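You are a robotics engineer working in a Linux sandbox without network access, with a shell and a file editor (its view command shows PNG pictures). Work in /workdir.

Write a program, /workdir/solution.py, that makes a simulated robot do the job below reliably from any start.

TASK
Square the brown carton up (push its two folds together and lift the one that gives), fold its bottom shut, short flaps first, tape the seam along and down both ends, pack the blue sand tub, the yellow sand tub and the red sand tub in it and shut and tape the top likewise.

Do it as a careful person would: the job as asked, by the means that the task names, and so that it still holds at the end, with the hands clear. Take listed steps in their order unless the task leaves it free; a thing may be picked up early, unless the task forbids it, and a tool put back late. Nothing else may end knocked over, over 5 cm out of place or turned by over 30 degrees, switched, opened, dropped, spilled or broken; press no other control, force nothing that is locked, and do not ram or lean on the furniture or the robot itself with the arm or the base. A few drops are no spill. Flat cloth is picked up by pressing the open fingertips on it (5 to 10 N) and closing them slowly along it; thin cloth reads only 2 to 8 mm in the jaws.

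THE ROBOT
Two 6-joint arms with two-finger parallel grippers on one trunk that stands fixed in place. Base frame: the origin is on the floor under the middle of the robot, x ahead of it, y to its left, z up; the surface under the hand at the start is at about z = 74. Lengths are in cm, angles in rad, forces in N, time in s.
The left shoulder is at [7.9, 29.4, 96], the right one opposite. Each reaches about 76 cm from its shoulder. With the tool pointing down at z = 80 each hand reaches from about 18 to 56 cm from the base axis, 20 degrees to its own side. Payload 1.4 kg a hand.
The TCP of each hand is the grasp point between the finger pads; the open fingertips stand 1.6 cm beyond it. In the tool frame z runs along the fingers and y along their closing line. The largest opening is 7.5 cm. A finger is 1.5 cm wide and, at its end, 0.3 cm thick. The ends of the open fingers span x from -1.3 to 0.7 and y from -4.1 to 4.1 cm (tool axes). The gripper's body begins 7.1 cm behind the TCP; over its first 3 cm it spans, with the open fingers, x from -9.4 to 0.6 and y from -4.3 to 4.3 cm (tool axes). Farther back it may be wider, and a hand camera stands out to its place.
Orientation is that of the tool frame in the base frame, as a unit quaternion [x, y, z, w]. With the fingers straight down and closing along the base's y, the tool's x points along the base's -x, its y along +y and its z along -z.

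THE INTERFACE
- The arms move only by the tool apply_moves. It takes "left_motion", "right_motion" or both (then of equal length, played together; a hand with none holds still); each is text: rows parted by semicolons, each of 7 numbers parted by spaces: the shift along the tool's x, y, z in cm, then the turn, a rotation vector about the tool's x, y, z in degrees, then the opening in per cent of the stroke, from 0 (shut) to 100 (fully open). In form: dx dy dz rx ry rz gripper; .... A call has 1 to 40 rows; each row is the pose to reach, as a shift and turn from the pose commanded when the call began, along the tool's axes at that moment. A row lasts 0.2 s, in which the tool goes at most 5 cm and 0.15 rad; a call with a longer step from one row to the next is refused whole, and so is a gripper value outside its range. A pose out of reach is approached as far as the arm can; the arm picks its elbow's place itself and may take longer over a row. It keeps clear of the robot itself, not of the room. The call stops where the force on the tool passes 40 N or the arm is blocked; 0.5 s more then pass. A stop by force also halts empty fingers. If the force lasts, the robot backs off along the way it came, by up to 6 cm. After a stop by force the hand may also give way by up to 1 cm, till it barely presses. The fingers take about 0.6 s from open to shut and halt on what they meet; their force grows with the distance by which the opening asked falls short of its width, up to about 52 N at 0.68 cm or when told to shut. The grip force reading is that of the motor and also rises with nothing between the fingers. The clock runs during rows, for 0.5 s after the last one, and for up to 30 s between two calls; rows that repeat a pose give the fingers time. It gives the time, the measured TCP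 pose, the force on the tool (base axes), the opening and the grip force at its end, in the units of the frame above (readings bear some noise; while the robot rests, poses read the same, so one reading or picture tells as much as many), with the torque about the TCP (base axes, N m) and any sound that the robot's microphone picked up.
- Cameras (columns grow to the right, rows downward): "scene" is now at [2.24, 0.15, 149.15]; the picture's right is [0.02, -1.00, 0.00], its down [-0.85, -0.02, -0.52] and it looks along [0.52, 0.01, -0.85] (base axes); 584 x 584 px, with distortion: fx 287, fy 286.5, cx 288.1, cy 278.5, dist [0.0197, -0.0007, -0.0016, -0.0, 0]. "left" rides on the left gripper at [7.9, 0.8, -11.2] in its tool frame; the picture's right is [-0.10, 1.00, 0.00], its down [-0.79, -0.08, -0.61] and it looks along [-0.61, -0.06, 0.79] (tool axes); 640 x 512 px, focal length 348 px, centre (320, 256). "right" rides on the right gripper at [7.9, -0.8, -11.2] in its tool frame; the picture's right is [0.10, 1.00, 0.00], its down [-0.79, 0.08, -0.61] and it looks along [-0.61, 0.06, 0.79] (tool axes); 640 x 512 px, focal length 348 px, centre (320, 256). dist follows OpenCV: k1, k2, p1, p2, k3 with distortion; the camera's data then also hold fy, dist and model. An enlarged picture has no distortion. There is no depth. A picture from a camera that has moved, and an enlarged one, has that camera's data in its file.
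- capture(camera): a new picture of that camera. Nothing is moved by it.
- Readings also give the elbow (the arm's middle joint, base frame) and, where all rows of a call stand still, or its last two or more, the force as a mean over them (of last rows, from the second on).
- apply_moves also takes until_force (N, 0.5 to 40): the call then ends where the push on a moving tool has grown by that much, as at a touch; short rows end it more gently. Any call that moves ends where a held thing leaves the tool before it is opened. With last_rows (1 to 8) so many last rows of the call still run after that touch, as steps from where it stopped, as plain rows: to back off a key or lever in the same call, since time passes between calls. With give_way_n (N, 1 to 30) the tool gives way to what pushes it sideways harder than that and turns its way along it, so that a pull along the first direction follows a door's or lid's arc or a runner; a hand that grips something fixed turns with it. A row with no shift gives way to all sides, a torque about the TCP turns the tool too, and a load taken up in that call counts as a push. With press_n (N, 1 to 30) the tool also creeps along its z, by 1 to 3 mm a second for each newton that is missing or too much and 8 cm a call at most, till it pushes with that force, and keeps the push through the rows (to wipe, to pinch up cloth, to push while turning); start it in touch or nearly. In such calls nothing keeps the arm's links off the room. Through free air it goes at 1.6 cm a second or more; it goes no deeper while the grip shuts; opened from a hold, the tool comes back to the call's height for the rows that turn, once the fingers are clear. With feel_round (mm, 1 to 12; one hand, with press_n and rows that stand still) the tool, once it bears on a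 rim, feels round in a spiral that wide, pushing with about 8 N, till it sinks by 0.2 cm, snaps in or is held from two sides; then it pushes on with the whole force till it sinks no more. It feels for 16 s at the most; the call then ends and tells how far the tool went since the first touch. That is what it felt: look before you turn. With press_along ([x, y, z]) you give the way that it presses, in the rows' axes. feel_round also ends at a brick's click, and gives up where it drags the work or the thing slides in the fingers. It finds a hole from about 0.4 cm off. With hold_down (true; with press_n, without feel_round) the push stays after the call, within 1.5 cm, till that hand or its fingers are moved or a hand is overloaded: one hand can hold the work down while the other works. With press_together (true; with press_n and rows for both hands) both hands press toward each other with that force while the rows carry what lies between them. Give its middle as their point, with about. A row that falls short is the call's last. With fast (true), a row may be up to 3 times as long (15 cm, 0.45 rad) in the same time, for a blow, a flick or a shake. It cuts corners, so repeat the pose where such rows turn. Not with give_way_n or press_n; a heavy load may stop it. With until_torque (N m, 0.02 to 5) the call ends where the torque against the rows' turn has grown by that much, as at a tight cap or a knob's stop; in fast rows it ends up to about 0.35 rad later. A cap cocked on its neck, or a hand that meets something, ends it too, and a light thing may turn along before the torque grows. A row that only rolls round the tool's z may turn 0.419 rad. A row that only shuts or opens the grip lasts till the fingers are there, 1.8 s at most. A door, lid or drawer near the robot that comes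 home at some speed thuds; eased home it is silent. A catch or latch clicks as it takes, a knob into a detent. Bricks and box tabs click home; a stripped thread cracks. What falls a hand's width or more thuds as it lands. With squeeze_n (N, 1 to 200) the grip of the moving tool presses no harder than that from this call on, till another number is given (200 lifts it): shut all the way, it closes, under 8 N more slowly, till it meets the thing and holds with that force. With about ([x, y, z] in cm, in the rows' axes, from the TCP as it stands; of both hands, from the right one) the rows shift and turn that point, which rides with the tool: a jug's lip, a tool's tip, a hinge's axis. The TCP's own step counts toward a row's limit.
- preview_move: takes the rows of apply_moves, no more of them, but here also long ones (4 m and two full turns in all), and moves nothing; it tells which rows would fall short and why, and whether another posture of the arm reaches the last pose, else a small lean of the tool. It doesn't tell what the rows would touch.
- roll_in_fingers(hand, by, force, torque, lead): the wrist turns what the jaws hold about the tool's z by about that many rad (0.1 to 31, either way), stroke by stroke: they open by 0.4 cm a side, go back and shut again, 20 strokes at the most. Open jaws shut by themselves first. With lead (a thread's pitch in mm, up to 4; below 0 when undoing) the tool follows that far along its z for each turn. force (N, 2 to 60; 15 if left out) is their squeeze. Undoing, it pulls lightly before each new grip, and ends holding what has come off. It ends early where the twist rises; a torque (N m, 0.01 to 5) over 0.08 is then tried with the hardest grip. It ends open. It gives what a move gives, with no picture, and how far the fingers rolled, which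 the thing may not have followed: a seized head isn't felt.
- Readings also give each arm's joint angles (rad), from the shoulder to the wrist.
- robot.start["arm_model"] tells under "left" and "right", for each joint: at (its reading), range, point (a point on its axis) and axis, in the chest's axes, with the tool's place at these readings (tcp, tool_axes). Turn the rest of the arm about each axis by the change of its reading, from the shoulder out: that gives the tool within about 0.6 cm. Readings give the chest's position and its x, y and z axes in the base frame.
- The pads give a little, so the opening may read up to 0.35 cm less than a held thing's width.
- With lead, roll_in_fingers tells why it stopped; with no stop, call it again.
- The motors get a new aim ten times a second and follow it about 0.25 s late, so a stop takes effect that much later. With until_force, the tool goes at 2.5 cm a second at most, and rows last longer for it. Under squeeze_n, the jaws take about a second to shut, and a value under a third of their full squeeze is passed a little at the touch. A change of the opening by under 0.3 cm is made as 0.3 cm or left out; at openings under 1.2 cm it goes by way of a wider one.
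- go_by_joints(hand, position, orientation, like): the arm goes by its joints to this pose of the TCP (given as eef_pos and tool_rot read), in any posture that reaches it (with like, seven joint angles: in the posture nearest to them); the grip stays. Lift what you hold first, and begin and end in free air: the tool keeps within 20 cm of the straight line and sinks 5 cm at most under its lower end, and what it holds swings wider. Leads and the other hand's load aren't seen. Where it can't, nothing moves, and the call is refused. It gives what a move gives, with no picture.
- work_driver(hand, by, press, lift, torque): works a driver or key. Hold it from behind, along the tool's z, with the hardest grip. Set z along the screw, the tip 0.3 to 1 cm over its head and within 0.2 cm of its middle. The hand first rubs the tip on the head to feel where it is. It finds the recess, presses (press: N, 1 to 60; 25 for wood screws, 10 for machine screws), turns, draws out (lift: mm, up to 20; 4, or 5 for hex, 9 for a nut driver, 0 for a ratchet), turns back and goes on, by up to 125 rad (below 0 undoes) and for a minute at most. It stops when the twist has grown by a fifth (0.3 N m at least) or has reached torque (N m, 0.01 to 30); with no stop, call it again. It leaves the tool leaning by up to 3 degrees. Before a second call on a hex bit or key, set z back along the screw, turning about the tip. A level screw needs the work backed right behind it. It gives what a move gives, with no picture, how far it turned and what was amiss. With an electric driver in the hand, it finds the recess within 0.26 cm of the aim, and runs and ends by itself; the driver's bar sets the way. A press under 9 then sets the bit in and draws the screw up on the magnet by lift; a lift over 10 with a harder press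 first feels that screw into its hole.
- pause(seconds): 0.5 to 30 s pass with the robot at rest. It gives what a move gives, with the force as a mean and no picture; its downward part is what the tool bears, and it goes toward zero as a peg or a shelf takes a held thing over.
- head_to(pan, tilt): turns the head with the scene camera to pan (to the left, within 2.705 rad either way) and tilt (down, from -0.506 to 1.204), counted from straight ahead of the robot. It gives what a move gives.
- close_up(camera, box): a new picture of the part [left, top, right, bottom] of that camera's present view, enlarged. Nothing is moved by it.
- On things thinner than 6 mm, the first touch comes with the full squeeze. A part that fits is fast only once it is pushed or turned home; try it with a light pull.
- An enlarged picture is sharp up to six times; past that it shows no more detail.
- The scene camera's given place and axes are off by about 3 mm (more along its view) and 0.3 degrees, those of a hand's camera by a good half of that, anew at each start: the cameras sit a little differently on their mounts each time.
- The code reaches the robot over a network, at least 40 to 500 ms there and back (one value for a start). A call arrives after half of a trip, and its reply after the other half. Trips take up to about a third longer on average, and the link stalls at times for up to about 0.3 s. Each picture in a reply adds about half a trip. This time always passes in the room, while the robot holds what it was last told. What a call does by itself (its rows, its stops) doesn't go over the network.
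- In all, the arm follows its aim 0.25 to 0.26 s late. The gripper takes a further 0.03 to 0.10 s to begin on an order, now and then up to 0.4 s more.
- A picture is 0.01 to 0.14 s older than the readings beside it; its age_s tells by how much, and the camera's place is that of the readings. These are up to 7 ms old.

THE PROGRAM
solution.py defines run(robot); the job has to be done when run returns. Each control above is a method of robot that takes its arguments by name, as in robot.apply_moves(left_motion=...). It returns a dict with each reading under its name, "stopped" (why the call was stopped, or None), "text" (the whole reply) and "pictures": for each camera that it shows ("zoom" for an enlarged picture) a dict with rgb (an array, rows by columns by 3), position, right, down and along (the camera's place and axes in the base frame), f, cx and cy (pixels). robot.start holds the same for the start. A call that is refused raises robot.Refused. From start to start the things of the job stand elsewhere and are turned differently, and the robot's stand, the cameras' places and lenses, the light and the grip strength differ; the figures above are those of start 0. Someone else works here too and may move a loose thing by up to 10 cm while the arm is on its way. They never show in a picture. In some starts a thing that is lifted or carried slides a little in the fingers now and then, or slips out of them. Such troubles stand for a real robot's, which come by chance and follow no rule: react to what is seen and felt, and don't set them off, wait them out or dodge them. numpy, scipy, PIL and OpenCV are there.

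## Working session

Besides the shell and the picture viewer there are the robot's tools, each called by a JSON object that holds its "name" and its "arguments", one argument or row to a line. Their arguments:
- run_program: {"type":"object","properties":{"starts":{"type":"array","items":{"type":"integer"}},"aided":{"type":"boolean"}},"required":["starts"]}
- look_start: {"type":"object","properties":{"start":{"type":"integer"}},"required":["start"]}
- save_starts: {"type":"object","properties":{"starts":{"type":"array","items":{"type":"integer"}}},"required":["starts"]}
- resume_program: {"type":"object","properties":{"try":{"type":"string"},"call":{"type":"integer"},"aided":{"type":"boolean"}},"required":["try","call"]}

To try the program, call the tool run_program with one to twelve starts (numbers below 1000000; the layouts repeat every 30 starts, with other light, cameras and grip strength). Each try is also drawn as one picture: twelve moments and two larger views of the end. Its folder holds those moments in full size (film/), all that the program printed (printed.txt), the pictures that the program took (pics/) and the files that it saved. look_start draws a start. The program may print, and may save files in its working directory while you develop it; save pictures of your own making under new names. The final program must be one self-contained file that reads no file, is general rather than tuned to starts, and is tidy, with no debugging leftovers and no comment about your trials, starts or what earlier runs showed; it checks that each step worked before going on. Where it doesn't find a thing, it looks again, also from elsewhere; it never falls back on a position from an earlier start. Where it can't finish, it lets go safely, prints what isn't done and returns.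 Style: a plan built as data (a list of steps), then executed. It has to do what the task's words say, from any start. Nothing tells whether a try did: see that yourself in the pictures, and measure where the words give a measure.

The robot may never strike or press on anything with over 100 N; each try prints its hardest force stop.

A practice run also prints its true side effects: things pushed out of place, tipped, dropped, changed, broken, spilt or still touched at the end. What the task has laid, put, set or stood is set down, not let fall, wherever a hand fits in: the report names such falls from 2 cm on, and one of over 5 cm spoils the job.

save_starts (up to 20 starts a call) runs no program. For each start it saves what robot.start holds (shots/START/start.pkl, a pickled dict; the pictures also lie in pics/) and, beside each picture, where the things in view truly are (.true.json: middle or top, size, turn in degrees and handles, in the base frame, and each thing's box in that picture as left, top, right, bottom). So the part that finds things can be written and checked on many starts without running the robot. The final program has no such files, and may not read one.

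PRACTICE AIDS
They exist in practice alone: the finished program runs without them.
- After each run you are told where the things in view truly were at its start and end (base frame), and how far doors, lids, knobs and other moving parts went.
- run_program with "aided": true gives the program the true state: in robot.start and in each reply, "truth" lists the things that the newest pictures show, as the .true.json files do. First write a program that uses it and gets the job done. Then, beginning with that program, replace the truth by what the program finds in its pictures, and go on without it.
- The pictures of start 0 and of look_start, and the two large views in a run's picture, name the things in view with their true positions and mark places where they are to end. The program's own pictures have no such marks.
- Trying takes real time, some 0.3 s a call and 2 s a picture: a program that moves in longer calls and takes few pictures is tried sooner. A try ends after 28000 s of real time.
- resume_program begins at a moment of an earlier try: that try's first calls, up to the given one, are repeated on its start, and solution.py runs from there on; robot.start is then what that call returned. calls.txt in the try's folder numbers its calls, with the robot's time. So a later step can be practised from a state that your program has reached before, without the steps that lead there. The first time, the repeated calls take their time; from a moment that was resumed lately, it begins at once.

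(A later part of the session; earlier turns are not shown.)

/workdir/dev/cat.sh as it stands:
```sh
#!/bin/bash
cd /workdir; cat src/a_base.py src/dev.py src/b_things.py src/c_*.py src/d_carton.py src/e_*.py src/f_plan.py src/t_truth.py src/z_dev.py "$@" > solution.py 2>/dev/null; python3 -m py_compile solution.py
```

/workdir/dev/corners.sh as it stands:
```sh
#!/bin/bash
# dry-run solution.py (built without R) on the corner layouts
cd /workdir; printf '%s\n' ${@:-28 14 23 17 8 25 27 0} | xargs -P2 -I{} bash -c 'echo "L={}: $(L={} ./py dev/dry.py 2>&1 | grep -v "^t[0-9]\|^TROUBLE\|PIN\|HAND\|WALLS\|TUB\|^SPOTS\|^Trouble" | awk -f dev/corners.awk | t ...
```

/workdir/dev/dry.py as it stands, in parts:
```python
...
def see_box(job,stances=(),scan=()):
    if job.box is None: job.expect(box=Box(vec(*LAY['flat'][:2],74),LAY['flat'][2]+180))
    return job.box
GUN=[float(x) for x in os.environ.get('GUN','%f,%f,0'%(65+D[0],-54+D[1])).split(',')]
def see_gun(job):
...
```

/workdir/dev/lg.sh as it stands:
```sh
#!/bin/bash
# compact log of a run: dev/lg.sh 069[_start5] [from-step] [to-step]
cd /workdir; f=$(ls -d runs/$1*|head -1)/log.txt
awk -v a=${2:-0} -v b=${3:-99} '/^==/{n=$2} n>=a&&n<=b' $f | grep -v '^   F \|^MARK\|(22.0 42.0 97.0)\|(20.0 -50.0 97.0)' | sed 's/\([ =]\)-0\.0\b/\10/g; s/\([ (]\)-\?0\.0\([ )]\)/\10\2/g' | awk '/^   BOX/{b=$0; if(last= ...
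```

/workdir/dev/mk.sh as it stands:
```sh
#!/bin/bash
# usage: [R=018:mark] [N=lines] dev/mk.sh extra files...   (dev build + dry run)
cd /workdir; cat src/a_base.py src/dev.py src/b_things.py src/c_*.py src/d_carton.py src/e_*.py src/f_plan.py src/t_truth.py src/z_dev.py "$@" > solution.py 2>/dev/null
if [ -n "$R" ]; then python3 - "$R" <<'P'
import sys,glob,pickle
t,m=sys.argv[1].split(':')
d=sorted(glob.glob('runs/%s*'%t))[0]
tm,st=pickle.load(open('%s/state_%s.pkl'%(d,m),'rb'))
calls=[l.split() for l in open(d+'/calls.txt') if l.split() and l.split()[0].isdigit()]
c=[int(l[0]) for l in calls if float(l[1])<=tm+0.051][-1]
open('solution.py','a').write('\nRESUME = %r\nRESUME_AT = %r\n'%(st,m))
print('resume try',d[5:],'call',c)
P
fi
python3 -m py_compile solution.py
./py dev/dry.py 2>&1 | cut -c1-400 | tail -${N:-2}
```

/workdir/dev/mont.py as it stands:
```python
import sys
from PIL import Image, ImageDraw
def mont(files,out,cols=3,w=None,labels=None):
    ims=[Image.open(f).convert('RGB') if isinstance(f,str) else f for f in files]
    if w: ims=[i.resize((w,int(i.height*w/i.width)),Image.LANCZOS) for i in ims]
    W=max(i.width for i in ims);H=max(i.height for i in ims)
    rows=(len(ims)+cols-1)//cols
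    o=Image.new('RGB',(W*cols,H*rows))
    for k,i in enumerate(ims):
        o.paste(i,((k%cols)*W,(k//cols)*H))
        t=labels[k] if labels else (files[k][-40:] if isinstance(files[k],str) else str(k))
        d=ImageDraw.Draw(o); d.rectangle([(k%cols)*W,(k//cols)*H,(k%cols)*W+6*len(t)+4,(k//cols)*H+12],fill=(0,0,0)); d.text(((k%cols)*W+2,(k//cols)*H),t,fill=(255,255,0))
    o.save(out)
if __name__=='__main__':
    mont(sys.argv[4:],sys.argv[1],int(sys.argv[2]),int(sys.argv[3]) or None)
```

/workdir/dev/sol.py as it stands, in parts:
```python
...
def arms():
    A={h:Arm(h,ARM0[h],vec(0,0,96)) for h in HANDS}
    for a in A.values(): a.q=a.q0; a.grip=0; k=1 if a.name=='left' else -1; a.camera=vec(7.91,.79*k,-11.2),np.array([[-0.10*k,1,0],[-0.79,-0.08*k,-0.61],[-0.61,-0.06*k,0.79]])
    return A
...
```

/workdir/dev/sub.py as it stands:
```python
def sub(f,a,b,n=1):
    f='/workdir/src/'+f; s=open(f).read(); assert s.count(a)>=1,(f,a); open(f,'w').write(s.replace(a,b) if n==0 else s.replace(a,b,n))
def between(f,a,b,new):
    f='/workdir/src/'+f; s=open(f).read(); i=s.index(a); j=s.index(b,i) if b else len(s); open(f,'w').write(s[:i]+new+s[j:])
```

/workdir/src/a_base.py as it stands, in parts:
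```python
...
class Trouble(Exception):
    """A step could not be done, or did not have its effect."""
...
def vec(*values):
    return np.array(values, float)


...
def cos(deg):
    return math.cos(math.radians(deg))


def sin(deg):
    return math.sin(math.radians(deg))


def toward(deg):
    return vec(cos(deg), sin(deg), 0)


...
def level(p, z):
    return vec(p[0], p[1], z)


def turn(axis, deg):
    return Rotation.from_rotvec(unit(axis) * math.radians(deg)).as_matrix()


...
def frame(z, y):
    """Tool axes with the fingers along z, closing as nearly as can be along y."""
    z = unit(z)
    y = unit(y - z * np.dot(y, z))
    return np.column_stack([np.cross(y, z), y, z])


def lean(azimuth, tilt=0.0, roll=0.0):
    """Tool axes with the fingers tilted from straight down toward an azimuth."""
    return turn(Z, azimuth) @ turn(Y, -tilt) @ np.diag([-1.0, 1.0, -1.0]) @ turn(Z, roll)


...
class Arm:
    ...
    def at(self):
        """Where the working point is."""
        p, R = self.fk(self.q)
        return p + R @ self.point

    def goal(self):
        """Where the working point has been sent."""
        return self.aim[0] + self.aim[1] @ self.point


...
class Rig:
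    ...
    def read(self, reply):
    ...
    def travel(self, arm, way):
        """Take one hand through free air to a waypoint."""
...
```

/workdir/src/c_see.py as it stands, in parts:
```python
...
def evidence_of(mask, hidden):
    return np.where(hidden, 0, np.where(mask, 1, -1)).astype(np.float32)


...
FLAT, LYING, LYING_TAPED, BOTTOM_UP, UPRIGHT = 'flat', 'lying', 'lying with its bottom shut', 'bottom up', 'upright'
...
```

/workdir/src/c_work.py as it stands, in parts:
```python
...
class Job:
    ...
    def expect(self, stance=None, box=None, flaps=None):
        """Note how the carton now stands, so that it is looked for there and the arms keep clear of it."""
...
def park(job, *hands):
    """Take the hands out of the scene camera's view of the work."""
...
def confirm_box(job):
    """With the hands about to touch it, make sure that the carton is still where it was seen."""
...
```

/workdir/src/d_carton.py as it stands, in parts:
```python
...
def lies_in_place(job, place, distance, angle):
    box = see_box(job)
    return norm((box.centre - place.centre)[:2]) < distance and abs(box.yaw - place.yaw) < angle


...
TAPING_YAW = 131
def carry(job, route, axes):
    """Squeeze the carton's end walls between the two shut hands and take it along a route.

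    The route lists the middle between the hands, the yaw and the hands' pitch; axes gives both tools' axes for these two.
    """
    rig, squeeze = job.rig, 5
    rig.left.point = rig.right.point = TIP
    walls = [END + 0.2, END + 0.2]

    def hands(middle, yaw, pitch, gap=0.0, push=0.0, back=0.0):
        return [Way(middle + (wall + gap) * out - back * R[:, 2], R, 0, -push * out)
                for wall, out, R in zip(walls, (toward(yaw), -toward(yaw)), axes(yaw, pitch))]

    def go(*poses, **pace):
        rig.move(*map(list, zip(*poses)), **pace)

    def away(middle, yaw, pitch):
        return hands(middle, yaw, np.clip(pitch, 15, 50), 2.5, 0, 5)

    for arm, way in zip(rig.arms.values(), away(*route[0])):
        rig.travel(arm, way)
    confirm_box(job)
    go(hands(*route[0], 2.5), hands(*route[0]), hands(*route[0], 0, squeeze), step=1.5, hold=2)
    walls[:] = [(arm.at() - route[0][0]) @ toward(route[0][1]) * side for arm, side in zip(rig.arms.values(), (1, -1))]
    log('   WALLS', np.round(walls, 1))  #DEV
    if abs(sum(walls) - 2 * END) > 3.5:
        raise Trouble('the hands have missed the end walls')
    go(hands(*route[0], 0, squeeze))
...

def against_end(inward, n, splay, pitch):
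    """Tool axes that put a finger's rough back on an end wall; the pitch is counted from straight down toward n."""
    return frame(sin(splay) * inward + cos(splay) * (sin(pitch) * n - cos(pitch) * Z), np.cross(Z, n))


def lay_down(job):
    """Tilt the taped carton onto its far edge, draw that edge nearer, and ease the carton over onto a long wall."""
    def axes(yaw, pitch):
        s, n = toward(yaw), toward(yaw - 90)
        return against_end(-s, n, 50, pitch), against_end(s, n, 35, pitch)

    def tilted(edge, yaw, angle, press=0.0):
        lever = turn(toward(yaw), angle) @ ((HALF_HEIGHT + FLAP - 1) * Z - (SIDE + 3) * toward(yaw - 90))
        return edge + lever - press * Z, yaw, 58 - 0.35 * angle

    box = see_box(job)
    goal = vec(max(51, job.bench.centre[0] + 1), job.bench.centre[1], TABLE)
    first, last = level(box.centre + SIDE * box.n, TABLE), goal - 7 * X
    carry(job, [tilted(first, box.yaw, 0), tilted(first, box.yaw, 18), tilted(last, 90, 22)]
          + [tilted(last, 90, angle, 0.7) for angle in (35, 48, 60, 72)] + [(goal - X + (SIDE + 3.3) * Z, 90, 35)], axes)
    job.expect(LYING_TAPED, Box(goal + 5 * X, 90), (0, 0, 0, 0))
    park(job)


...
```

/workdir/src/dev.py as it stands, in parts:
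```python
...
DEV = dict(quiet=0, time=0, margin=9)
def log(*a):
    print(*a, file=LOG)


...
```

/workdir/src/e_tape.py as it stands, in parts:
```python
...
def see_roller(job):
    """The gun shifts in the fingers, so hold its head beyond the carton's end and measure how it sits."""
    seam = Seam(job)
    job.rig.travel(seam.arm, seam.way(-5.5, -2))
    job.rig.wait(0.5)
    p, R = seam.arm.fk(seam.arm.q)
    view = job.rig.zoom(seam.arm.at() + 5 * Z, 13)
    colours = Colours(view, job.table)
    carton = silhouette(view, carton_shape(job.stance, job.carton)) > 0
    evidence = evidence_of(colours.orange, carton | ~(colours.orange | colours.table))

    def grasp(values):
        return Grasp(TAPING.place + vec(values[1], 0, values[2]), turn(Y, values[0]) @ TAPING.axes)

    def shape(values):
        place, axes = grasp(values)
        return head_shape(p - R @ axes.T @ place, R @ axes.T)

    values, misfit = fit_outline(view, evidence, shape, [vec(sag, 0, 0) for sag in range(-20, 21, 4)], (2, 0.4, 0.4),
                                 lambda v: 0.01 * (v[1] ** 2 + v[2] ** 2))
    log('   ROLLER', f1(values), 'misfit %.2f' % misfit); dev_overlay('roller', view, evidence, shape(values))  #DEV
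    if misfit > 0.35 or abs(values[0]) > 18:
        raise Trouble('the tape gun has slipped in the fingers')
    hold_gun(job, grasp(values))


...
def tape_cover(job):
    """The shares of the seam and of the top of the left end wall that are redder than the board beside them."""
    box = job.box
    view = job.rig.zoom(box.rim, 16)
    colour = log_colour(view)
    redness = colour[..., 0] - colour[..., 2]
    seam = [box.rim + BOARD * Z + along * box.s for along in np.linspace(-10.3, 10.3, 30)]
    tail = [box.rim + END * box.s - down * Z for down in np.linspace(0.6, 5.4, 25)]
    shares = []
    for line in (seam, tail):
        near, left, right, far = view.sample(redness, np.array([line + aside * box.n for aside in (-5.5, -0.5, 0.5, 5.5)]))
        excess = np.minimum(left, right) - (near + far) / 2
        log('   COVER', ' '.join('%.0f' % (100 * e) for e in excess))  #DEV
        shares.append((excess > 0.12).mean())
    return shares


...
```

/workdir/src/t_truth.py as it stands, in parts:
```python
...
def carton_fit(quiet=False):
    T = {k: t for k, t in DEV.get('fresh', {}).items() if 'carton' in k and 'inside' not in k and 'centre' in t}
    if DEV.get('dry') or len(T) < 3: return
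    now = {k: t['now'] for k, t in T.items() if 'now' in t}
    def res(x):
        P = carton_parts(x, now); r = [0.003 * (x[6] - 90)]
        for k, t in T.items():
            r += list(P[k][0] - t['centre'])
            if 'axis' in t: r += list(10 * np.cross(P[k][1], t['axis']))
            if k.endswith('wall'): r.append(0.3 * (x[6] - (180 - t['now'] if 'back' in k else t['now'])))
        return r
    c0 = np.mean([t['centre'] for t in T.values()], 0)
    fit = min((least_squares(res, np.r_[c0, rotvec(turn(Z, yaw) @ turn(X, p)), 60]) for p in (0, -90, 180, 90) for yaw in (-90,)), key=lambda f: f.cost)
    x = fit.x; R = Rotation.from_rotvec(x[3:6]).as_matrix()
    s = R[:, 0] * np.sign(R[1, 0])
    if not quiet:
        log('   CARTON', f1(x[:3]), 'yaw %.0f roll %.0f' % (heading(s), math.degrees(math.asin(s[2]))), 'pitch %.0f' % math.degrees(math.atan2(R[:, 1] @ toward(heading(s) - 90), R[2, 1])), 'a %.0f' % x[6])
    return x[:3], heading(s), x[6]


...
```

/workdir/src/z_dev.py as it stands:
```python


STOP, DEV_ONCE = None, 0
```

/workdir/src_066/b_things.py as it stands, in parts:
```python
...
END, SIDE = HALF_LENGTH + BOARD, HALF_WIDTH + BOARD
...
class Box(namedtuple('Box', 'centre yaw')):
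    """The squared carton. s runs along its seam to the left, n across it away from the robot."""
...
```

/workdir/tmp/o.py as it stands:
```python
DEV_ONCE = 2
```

```bash
cd /workdir && cat > tmp/e.py <<'E'
from sub import *
sub('t_truth.py',"if 'carton' in k and","if 'brown carton' in k and")
between('d_carton.py',"    for arm, way in zip(rig.arms.values(), away(*route[0])):","def against_end",'''    pose = next(route)
    for arm, way in zip(rig.arms.values(), away(*pose)):
        rig.travel(arm, way)
    confirm_box(job)
    go(hands(*pose, 2.5), hands(*pose), hands(*pose, 0, squeeze), step=1.5, hold=2)
    walls[:] = [(arm.at() - pose[0]) @ toward(pose[1]) * side for arm, side in zip(rig.arms.values(), (1, -1))]
    log('   WALLS', np.round(walls, 1))  #DEV
    if abs(sum(walls) - 2 * END) > 3.5:
        raise Trouble('the hands have missed the end walls')
    go(hands(*pose, 0, squeeze))
    for onward in route:
        count = max(1, int(max(abs(onward[1] - pose[1]), abs(onward[2] - pose[2])) / 8))
        go(*[hands(*(a + (b - a) * k / count for a, b in zip(pose, onward)), 0, squeeze) for k in range(1, count + 1)], step=1.2, swing=0.08)
        carton_fit()  #DEV
        pose = onward
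    go(hands(*pose), hands(*pose, 2.5), away(*pose), step=2)


def is_turned(job, place):
    return lies_in_place(job, getattr(job, place), 3, 6)


def swivel(job, place):
    """Slide and turn the carton on the table. It slips between the fingers, so what it lags is looked at and made up for."""
    def axes(yaw, pitch):
        s = toward(yaw)
        return lean(yaw - 170, 45, -90), turn(s, -pitch) @ frame(sin(9) * s - cos(9) * Z, toward(yaw - 90))

    def pose(box):
        return level(box.centre, job.box.centre[2] + 1) - 3 * box.n, box.yaw, np.interp(box.yaw, (90, TAPING_YAW), (35, 55))

    def route(goal):
        yield pose(job.box)
        yield pose(goal)
        job.expect(box=goal)
        box = see_box(job)
        yield pose(Box(goal.centre + np.clip(goal.centre - box.centre, -1.5, 1.5), goal.yaw + np.clip(goal.yaw - box.yaw, -7, 7)))
        job.expect(box=goal)

    if not is_turned(job, place):
        carry(job, route(getattr(job, place)), axes)
        park(job)


''')
sub('d_carton.py',"The route lists the middle","The route yields the middle")
between('d_carton.py',"    carry(job, [tilted(first","    job.expect(LYING_TAPED",'''    route = [tilted(first, box.yaw, 0), tilted(first, box.yaw, 18), tilted(last, 90, 22)]
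    route += [tilted(last, 90, angle, 0.7) for angle in (35, 48, 60, 72)] + [(goal - X + (SIDE + 3.3) * Z, 90, 35)]
    carry(job, iter(route), axes)
''')
E
./py tmp/e.py; python3 - <<'E'
s=open('/workdir/dev/dry.py').read()
s=s.replace("    return job.box\nGUN","    if sys._getframe(1).f_code.co_name=='route': return Box(job.box.centre+vec(*eval(os.environ.get('LAG','0,1')),0),job.box.yaw+(-7 if job.box.yaw>120 else 7))\n    return job.box\nGUN")
open('/workdir/dev/dry.py','w').write(s)
E
dev/cat.sh; dev/corners.sh 28 23 17 25 | cut -c1-500; LAG=1.5,1.5 dev/corners.sh 23 14 | cut -c1-500;  LAG=-1.5,-1.5 dev/corners.sh 8 25 | cut -c1-500
```

```text
L=23: [7] 0.30/1.7, [11] 0.08 ('l', [1.11, 0.4, 1.84, 0.19, 1.95, 1.98], '(31.4 -15.9 92.3)'), [20] 0.35/1.7, [24] 0.08 ('l', [1.11, 0.55, 1.95, -0.06, 1.95, 1.98], '(31.4 -15.9 85.1)'), DRY OK arms gap 1.7 time 916 cpu 11.5 
L=28: [7] 0.35/1.7, [11] 0.12 ('l', [1.06, 0.29, 2.0, 0.13, 1.92, 1.94], '(31.4 -12.1 92.3)'), [20] 0.35/1.7, [22] 0.13, [24] 0.12 ('l', [1.06, 0.45, 2.12, -0.15, 1.92, 1.94], '(31.4 -12.1 85.1)'), DRY OK arms gap 1.7 time 900 cpu 14.1 
L=17: [6] 0.31/2.3, [7] 0.18/1.7,    DIVIDED right UNREACHABLE right [ 58.1 -38.1  89.8] [-0.44  1.39  0.3   1.51  0.66  0.27] -0.159 DRY FAIL RuntimeError(Trouble('the right hand cannot reach its place')) [('run', 2101), ('attempt', 2083), ('dev_trouble', 538)] 
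L=25: [7] 0.35/1.7, [20] 0.35/1.7, [22] 0.05 ('l', [0.62, 1.0, 2.08, -1.49, 0.99, -1.49], '(47.7 -6.7 85.0)'), DRY OK arms gap 1.7 time 922 cpu 14.4 
L=23: [7] 0.30/1.7, [11] 0.05 ('l', [1.15, 0.4, 1.85, 0.21, 1.98, 2.01], '(29.9 -16.4 92.3)'), [20] 0.35/1.7, [24] 0.05 ('l', [1.15, 0.54, 1.96, -0.05, 1.98, 2.01], '(29.9 -16.4 85.1)'), DRY OK arms gap 1.7 time 917 cpu 11.3 
L=14: [7] 0.25/1.7,    DIVIDED right [11] 0.04 ('l', [1.16, 0.44, 1.79, 0.23, 1.98, 2.02], '(29.9 -17.6 92.3)'), [20] 0.35/1.7, [24] 0.04 ('l', [1.16, 0.58, 1.9, -0.02, 1.98, 2.02], '(29.9 -17.6 85.1)'),    DIVIDED right DRY OK arms gap 1.7 time 917 cpu 11.7 
L=25: [7] 0.35/1.7, [20] 0.35/1.7, [22] 0.05 ('l', [0.62, 1.0, 2.08, -1.49, 0.99, -1.49], '(47.7 -6.7 85.0)'), DRY OK arms gap 1.7 time 923 cpu 14.1 
L=8: [6] 0.30/2.3, [7] 0.27/1.7,    DIVIDED right [16] 0.35/2.3, [20] 0.35/1.7, DRY OK arms gap 1.7 time 969 cpu 18.8 
```

```bash
cd /workdir && cat > tmp/e.py <<'E'
from sub import *
sub('d_carton.py',"hands(middle, yaw, np.clip(pitch, 15, 50), 2.5, 0, 5)","hands(middle, yaw, pitch, 2.5, 0, 5)")
sub('d_carton.py',"np.interp(box.yaw, (90, TAPING_YAW), (35, 55))","np.interp(box.yaw, (90, 142), (35, 61))")
E
./py tmp/e.py; dev/cat.sh; dev/corners.sh 17 25 | cut -c1-500; LAG=1.5,1.5 dev/corners.sh 23 17 | cut -c1-500;  LAG=-1.5,-1.5 dev/corners.sh 17 8 | cut -c1-500;  LAG=-1.5,1.5 dev/corners.sh 17 14 | cut -c1-500
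```

```text
L=25: [7] 0.35/1.7, [20] 0.35/1.7, [22] 0.05 ('l', [0.62, 1.0, 2.08, -1.49, 0.99, -1.49], '(47.7 -6.7 85.0)'), DRY OK arms gap 1.7 time 923 cpu 13.5 
L=17: [6] 0.31/2.3, [7] 0.18/1.7,    DIVIDED right [11] 0.14, [16] 0.35/2.3, [20] 0.35/1.7, [21] 0.14, [24] 0.14,    DIVIDED right DRY OK arms gap 1.7 time 902 cpu 14.8 
L=23: [7] 0.30/1.7, [11] 0.05 ('l', [1.15, 0.4, 1.85, 0.21, 1.98, 2.01], '(29.9 -16.4 92.3)'), [20] 0.35/1.7, [24] 0.05 ('l', [1.15, 0.54, 1.96, -0.05, 1.98, 2.01], '(29.9 -16.4 85.1)'), DRY OK arms gap 1.7 time 918 cpu 10.9 
L=17: [6] 0.31/2.3, [7] 0.18/1.7,    DIVIDED right [11] 0.11 ('l', [1.07, 0.41, 1.83, 0.18, 1.93, 1.95], '(32.9 -15.4 92.3)'), [16] 0.35/2.3, [20] 0.35/1.7, [21] 0.14, [24] 0.11 ('l', [1.07, 0.56, 1.94, -0.07, 1.93, 1.95], '(32.9 -15.4 85.1)'),    DIVIDED right DRY OK arms gap 1.7 time 903 cpu 14.7 
L=17: [6] 0.31/2.3, [7] 0.18/1.7,    DIVIDED right [16] 0.35/2.3, [20] 0.35/1.7, [21] 0.14,    DIVIDED right DRY OK arms gap 1.7 time 902 cpu 14.5 
L=8: [6] 0.30/2.3, [7] 0.27/1.7,    DIVIDED right [16] 0.35/2.3, [20] 0.35/1.7, DRY OK arms gap 1.7 time 968 cpu 17.6 
L=17: [6] 0.31/2.3, [7] 0.18/1.7,    DIVIDED right UNREACHABLE right [ 60.9 -36.4  87.6] [-0.41  1.42  0.3   1.26  0.55  0.36] -0.081 DRY FAIL RuntimeError(Trouble('the right hand cannot reach its place')) [('run', 2101), ('attempt', 2083), ('dev_trouble', 538)] 
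L=14: [7] 0.25/1.7,    DIVIDED right UNREACHABLE right [ 55.7 -42.3  90.2] [-0.56  1.42  0.3   1.54  0.53  0.08] -0.248 DRY FAIL RuntimeError(Trouble('the right hand cannot reach its place')) [('run', 2101), ('attempt', 2083), ('dev_trouble', 538)] 
```

```bash
cd /workdir && cat > tmp/e.py <<'E'
from sub import *
sub('d_carton.py','''        box = see_box(job)
        yield pose(Box(goal.centre + np.clip(goal.centre - box.centre, -1.5, 1.5), goal.yaw + np.clip(goal.yaw - box.yaw, -7, 7)))
''','''        yield pose(goal._replace(yaw=goal.yaw + np.clip(goal.yaw - see_box(job).yaw, -7, 6)))
''')
E
./py tmp/e.py; dev/cat.sh; dev/corners.sh 17 14 23 8 | cut -c1-500;  R=071_start28:23 dev/mk.sh tmp/o.py
```

```text
L=14: [7] 0.25/1.7,    DIVIDED right [11] 0.10 ('l', [1.1, 0.4, 1.84, 0.18, 1.93, 1.96], '(31.6 -15.8 92.3)'), [20] 0.35/1.7, [24] 0.10 ('l', [1.1, 0.55, 1.95, -0.07, 1.93, 1.96], '(31.6 -15.8 85.1)'),    DIVIDED right DRY OK arms gap 1.7 time 917 cpu 11.4 
L=17: [6] 0.31/2.3, [7] 0.18/1.7,    DIVIDED right [16] 0.35/2.3, [20] 0.35/1.7, [21] 0.14,    DIVIDED right DRY OK arms gap 1.7 time 901 cpu 15.2 
L=23: [7] 0.30/1.7, [11] 0.11 ('l', [1.09, 0.36, 1.9, 0.16, 1.92, 1.95], '(31.6 -14.6 92.3)'), [20] 0.35/1.7, [24] 0.11 ('l', [1.09, 0.52, 2.01, -0.1, 1.92, 1.95], '(31.6 -14.6 85.1)'), DRY OK arms gap 1.7 time 917 cpu 11.5 
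L=8: [6] 0.30/2.3, [7] 0.27/1.7,    DIVIDED right [16] 0.35/2.3, [20] 0.35/1.7, DRY OK arms gap 1.7 time 967 cpu 18.5 
resume try 071_start28 call 509
The carton is packed and taped.
DRY OK arms gap 3.2 time 144 cpu 1.4
```

{"name": "resume_program", "arguments": {
  "try": "071_start28",
  "call": 509,
  "aided": true
}}

```text
start 28: the program ran to its end; ended at 1352 s after 101 calls; force stops 0; side effects: none; picture: runs/072_start28/film.png
truly, at the start (base frame, cm): brown carton middle [51.5, -16.0, 74.2], turned -90.0 degrees; blue sand tub middle [49.5, 13.7, 76.5], turned -109.0 degrees; brown carton inside top [47.0, -16.0, 81.8], turned -90.0 degrees; yellow sand tub middle [52.3, 4.3, 76.5], turned -71.0 degrees; red sand tub middle [58.5, 12.0, 76.5], turned -102.0 degrees; brown carton left bottom flap middle [43.0, -12.5, 74.8], turned to 0.0 degrees (shut 90.0, open 0.0); brown carton front bottom flap middle [42.6, -16.0, 74.2], turned to 0.0 degrees (shut 90.0, open 0.0); brown carton back bottom flap middle [42.6, -31.0, 75.1], turned to 0.0 degrees (shut 90.0, open 0.0); brown carton left wall middle [51.5, -12.5, 74.8], turned to 2.0 degrees (shut 90.0, open 0.0); brown carton back wall middle [51.5, -31.0, 75.1], turned to 178.0 degrees (shut 90.0, open 0.0); brown carton left top flap middle [60.0, -12.5, 74.8], turned to 0.0 degrees (shut 90.0, open 0.0); brown carton front top flap middle [60.4, -16.0, 74.2], turned to 0.0 degrees (shut 90.0, open 0.0); folded yellow t-shirt middle [51.8, 35.8, 77.1], turned -89.0 degrees; folded yellow t-shirt middle [52.9, 35.1, 75.0], turned -91.0 degrees; brown carton back top flap middle [60.4, -31.0, 75.1], turned to 0.0 degrees (shut 90.0, open 0.0); order tray middle [53.5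, 9.0, 74.6], turned -90.0 degrees
truly, at the end (base frame, cm): brown carton middle [53.6, -16.6, 79.2], turned -49.0 degrees; brown carton back wall middle [42.1, -26.9, 79.2], turned to 91.1 degrees (shut 90.0, open 0.0); folded yellow t-shirt middle [51.8, 35.8, 77.1], turned -89.0 degrees; brown carton back top flap middle [45.0, -24.4, 84.3], turned to 90.2 degrees (shut 90.0, open 0.0); folded yellow t-shirt middle [52.9, 35.1, 75.0], turned -91.0 degrees; brown carton right top flap middle [52.6, -27.4, 83.9], turned to 89.9 degrees (shut 90.0, open 0.0); brown carton back bottom flap middle [45.0, -24.4, 74.2], turned to 90.0 degrees (shut 90.0, open 0.0); brown carton left top flap middle [43.1, -16.1, 83.9], turned to 89.9 degrees (shut 90.0, open 0.0); brown carton right wall middle [55.2, -30.2, 79.2], turned to 88.9 degrees (shut 90.0, open 0.0); red tape gun middle [56.2, -53.7, 76.9], turned 6.0 degrees
truly, parts that move: brown carton left bottom flap turns from 90 (shut) to 0 (open) degrees: 0 at the start, 0 to 89.8 on the way, 89.7 at the end; brown carton front bottom flap turns from 90 (shut) to 0 (open) degrees: 0 at the start, 0 to 90.1 on the way, 89.9 at the end; brown carton back bottom flap turns from 90 (shut) to 0 (open) degrees: 0 at the start, 0 to 90 on the way, 90 at the end; brown carton left wall turns from 90 (shut) to 0 (open) degrees: 2 at the start, 2 to 88.9 on the way, 88.9 at the end; brown carton back wall turns from 90 (shut) to 0 (open) degrees: 178 at the start, 91.1 to 178 on the way, 91.1 at the end; brown carton left top flap turns from 90 (shut) to 0 (open) degrees: 0 at the start, 0 to 122.8 on the way, 89.9 at the end; brown carton front top flap turns from 90 (shut) to 0 (open) degrees: 0 at the start, -4.5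 to 90.2 on the way, 90.1 at the end; brown carton back top flap turns from 90 (shut) to 0 (open) degrees: 0 at the start, -11.1 to 90.3 on the way, 90.2 at the end
The carton is packed and taped.
```

```bash
cd /workdir; dev/lg.sh 072 | grep -v '^t[0-9]* [lr] ([^F]*w[0-9.]* $'
```

```text
== 24 turn the carton for taping its top
   CONFIRM (0.1 0 0.3 0) misfit 0.06 gain 0.00
t1182 l (42.5 -9.3 80.4) e(0.1 0.1 0.7) F(0.2 -5.0 0)lag(-0.3 -1.9 1.0) w0.0 r (43.6 -32.3 80.4) e(0.3 -0.5 0.1) F(-0.2 5.0 0)lag(-1.4 2.9 -0.1) w0.0 
   WALLS [11.6 12.1]
t1183 l (42.5 -9.2 80.4) e(0.2 0 0.7) F(0.2 -5.0 0)lag(-0.3 -1.8 1.0) w0.0 r (43.6 -32.9 80.4) e(0 0 0) F(-0.2 5.0 0)lag(-1.2 2.4 0) w0.0 
t1186 l (38.1 -13.7 80.4) e(0.7 0.1 0.9) F(3.3 -3.8 0)lag(0.9 -1.6 2.3) w0.0 r (53.7 -31.6 80.4) e(0.1 -0.8 -0.1) F(-3.3 3.8 0)lag(-1.9 2.8 -0.2) w0.0 
   CARTON (48.0 -21.6 79.2) yaw 124 roll -0 pitch -0 a 89
   BOX upright (47.6 -21.7 124.0 87.3 44.0 48.0 88.0 88.0) misfit 0.04 err (-0.4 -0.1 0.2) yaw 0.2 skew 89
   ANG Bbf=90 Btf=45 Bw=91 fbf=90 ftf=46 lbf=90 ltf=88 lw=89 rbf=90 rtf=88 rw=89 [54.3, -17.2, 79.3] -56.0 90
t1188 l (37.4 -14.8 80.4) e(0.6 0.1 0.9) F(3.7 -3.4 0)lag(1.1 -1.5 2.2) w0.0 r (54.8 -31.0 80.4) e(0.1 -0.7 -0.1) F(-3.7 3.4 0)lag(-1.8 2.5 -0.1) w0.0 
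   CARTON (47.9 -21.7 79.2) yaw 130 roll -0 pitch 0 a 89
   BOX upright (47.8 -22.2 131.1 90.3 44.0 48.0 88.0 88.0) misfit 0.04 err (-0.2 -0.5 0.1) yaw 0.7 skew 89
   ANG Bbf=90 Btf=45 Bw=91 fbf=90 ftf=46 lbf=90 ltf=88 lw=89 rbf=90 rtf=88 rw=89 [53.7, -16.6, 79.3] -49.0 90
== 25 tape the top
   GUN 53.3 -44.7 yaw 54.6 misfit 0.15
   SEEN red tape gun (51.9 -48.4) err (-0.1 -0.6) 0.6
   HAND gun 2.0 0.3400000000000003
   CONFIRM (0 0.2 -0.1 0.7) misfit 0.07 gain 0.01
t1232 l (44.8 -18.8 85.0) e(-1.0 0.9 -0.5) F(0 0.0 -13.0)lag(-3.6 5.1 -10.0) w3.0 
   ANG Bbf=90 Btf=90 Bw=91 fbf=90 ftf=90 lbf=90 ltf=90 lw=89 rbf=90 rtf=90 rw=89 [53.6, -16.6, 79.2] -49.0 90
   BOX upright (47.5 -21.8 131.0 90.0 90.0 90.0 90.0 90.0) misfit 0.08 err (-0.4 -0.1 0.2) yaw 0.2 skew 89
   ANG Bbf=90 Btf=90 Bw=91 fbf=90 ftf=90 lbf=90 ltf=90 lw=89 rbf=90 rtf=90 rw=89 [53.6, -16.6, 79.2] -49.0 90
   ROLLER (-1.6 -0.9 0.5) misfit 0.29
   GUN true-model s 0.2 n -0.2 z 0.1 55.0 94
t1245 (-3.0 -5.0) -> s -3.09 z -4.93 n 0.27 
t1246 (-1.8 -5.0 0 2.5) -> s -1.56 z -4.92 n 0.20 
t1247 (-1.6 -5.0 0 3.8) -> s -1.36 z -4.87 n 0.37 rip
t1249 (-1.4 -2.0 0 3.8) -> s -1.34 z -2.16 n 0.13 rip
t1250 (-1.4 -1.5 0 3.8) -> s -1.35 z -1.70 n 0.19 rip
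t1251 (-1.4 -1.1 0 3.8) -> s -1.35 z -1.25 n 0.15 
t1252 (-1.4 -0.7 0 3.8) -> s -1.33 z -0.82 n 0.13 
t1253 (-1.4 -0.3 0 3.8) -> s -0.64 z 0.12 n 0.17 
t1254 (-1.4 0.1 0 3.8) -> s -0.37 z 0.43 n 0.24 rip
t1256 (0.6 0.9 0 0.0 6.0) -> s 2.56 z 0.49 n -0.41 rip
t1258 (7.1 0.5 0 0.5 6.0) -> s 6.41 z 0.54 n -0.03 rip
t1267 l (48.1 -13.0 85.2) e(-0.2 0.1 -0.7) F(0 0.0 -12.0)lag(-2.2 2.9 -8.1) w0.0 
   ANG Bbf=90 Btf=90 Bw=91 fbf=90 ftf=90 lbf=90 ltf=90 lw=89 rbf=90 rtf=90 rw=89 [53.6, -16.6, 79.2] -49.0 90
t1268 (10.9 0.5 -18.3 0.3 6.0) -> s 11.00 z 0.58 n 0.37 rip
t1270 (15.2 0.6 -36.7 0.3 6.0) -> s 15.14 z 0.57 n 0.17 rip, rip
t1272 (19.5 0.6 -55.0 0.3 6.0) -> s 19.35 z 0.52 n 0.21 rip
   ANG Bbf=90 Btf=90 Bw=91 fbf=90 ftf=90 lbf=90 ltf=90 lw=89 rbf=90 rtf=90 rw=89 [53.6, -16.6, 79.2] -49.0 90
   GUN true-model s 0.5 n -0.3 z 0.1 -46.0 91
t1273 (20.0 0.5 -55.0 0 4.5) -> s 19.74 z 0.56 n -0.02 
t1274 (20.5 0.5 -55.0 0 4.5) -> s 20.00 z 0.57 n -0.03 
t1275 (21.0 0.5 -55.0 0 4.5) -> s 20.34 z 0.55 n -0.03 rip
t1276 (21.5 0.5 -55.0 0 4.5) -> s 20.98 z 0.58 n -0.10 
t1277 (22.0 0.5 -55.0 0 4.5) -> s 21.51 z 0.58 n -0.08 
t1278 (22.5 0.5 -55.0 0 4.5) -> s 22.49 z 0.28 n 0.06 
t1279 (23.0 0.5 -55.0 0 4.5) -> s 23.96 z -1.80 n -0.39 
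t1281 (24.0 -1.8 -55.0 -2.5 0) -> s 23.16 z -1.41 n -0.26 
t1282 (23.2 -1.8 -55.0 -3.8 0) -> s 23.00 z -1.51 n 0.01 rip
t1284 (23.0 -5.4 -55.0 -3.8) -> s 23.10 z -4.93 n 0.22 rip
   ANG Bbf=90 Btf=90 Bw=91 fbf=90 ftf=90 lbf=90 ltf=90 lw=89 rbf=90 rtf=90 rw=89 [53.6, -16.6, 79.2] -49.0 90
   GUN true-model s 0.9 n -0.1 z 0 -45.0 92
t1285 (23.0 -5.4 -46.0 -3.8) -> s 23.05 z -5.16 n 0.38 
t1286 (23.0 -5.4 -41.0 -3.8) -> s 23.06 z -5.04 n 0.24 snap
t1288 (24.5 -5.4 -46.0) -> s 24.50 z -5.44 n 0.19 
t1299 (26.0 2.5 -46.0) -> s 25.64 z 2.55 n 0.03 
   BOX upright (47.6 -22.0 131.3 88.9 90.0 90.0 90.0 90.0) misfit 0.06 err (-0.3 -0.3 0.2) yaw 0.5 skew 89
   ANG Bbf=90 Btf=90 Bw=91 fbf=90 ftf=90 lbf=90 ltf=90 lw=89 rbf=90 rtf=90 rw=89 [53.6, -16.6, 79.2] -49.0 90
   COVER 75 74 74 71 74 71 73 72 75 72 71 71 72 71 71 71 68 68 70 69 69 68 67 67 66 68 66 67 66 67
   COVER 22 21 20 19 17 17 16 15 15 15 16 18 19 18 19 18 17 18 18 18 18 20 20 20 19
== 26 put the gun back
   GUN 53.4 -45.0 yaw 54.8 misfit 0.15
   SEEN red tape gun (52.0 -48.6) err (-0.1 -0.6) 0.8
   share 1 tilt 19 0.2
   HAND gun 2.0 0.30000000000000027
   GUN 59.7 -52.9 yaw 6.8 misfit 0.09
   SEEN red tape gun (56.0 -54.3) err (-0.2 -0.6) 0.8
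   GUN 59.7 -52.9 yaw 7.0 misfit 0.09
   SEEN red tape gun (56.0 -54.3) err (-0.2 -0.6) 1.0
```

```bash
cd /workdir; cp -r src src_072; d=runs/072_start28; ls $d/pics/*.png | tail -22 | tr '\n' ' '; ls $d/*.jpg
```

```text
runs/072_start28/pics/588_zoom.png runs/072_start28/pics/589_scene.png runs/072_start28/pics/590_zoom.png runs/072_start28/pics/591_scene.png runs/072_start28/pics/592_zoom.png runs/072_start28/pics/594_right.png runs/072_start28/pics/599_zoom.png runs/072_start28/pics/602_scene.png runs/072_start28/pics/603_zoom.png runs/072_start28/pics/606_zoom.png runs/072_start28/pics/625_zoom.png runs/072_start28/pics/636_zoom.png runs/072_start28/pics/652_scene.png runs/072_start28/pics/653_zoom.png runs/072_start28/pics/654_zoom.png runs/072_start28/pics/655_scene.png runs/072_start28/pics/656_zoom.png runs/072_start28/pics/658_right.png runs/072_start28/pics/669_scene.png runs/072_start28/pics/670_zoom.png runs/072_start28/pics/671_scene.png runs/072_start28/pics/672_zoom.png runs/072_start28/box_1166.jpg
runs/072_start28/box_1185.jpg
runs/072_start28/box_1204.jpg
runs/072_start28/box_1231.jpg
runs/072_start28/box_1322.jpg
runs/072_start28/gun_1204.jpg
runs/072_start28/gun_1322.jpg
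runs/072_start28/gun_1350.jpg
runs/072_start28/roller_1242.jpg
```

View /workdir/runs/072_start28/film.png

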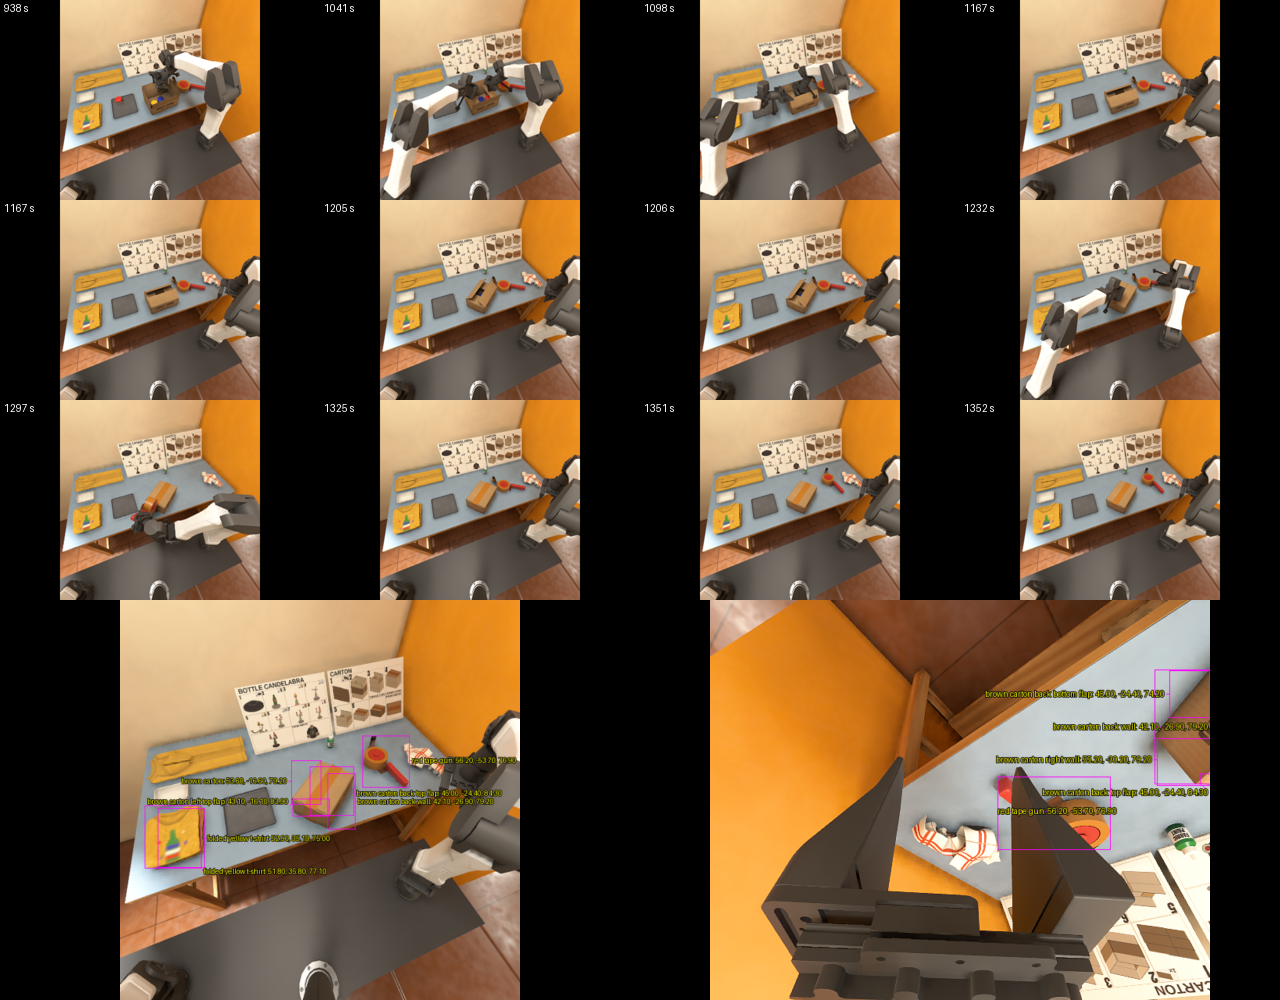

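```bash
cd /workdir && d=runs/072_start28; ./py dev/mont.py tmp/m.png 3 500 $d/roller_1242.jpg $d/pics/606_zoom.png $d/pics/654_zoom.png
```

```text
(no output)
```

View /workdir/tmp/m.png

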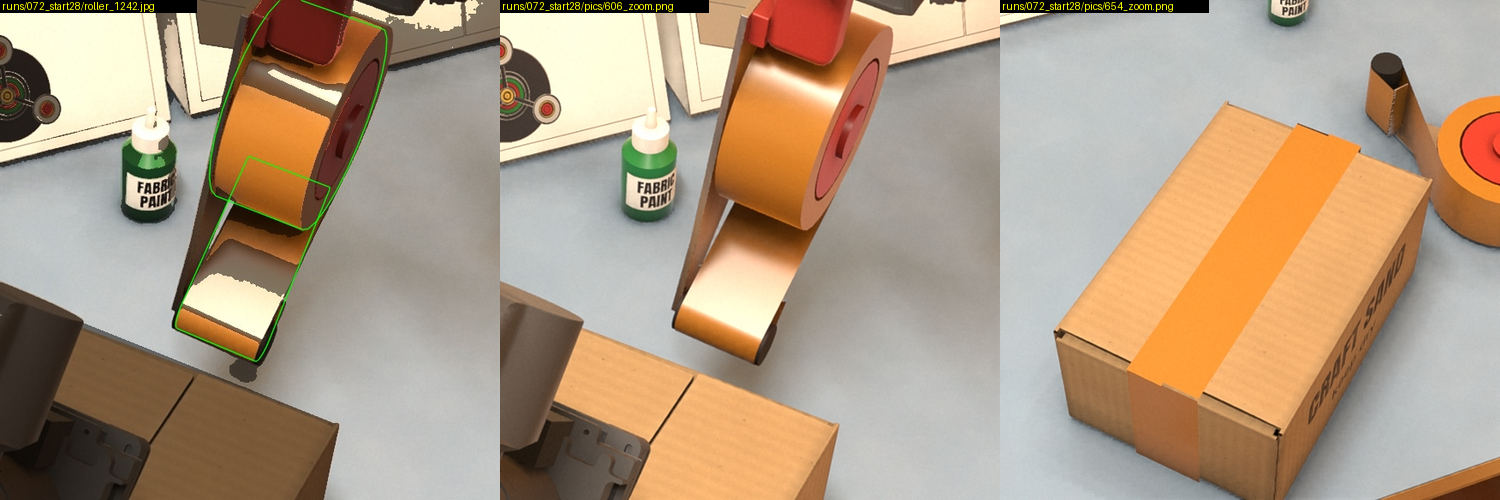

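```bash
cd /workdir && cat > tmp/e.py <<'E'
from sub import *
sub('e_tape.py',"evidence = evidence_of(colours.orange, carton | ~(colours.orange | colours.table))","evidence = evidence_of(colours.orange, carton | ~(colours.orange | colours.table & (colours.light < 0.2)))")
sub('e_tape.py',"(excess > 0.12)","(excess > 0.08)")
sub('e_tape.py',"log('   COVER', ' '.join('%.0f' % (100 * e) for e in excess))","log('   COVER', np.round(100 * np.percentile(excess, (0, 25, 50, 100))))")
E
./py tmp/e.py; echo 'DEV_ONCE = 3' > tmp/o.py; dev/cat.sh tmp/o.py
```

```text
(no output)
```

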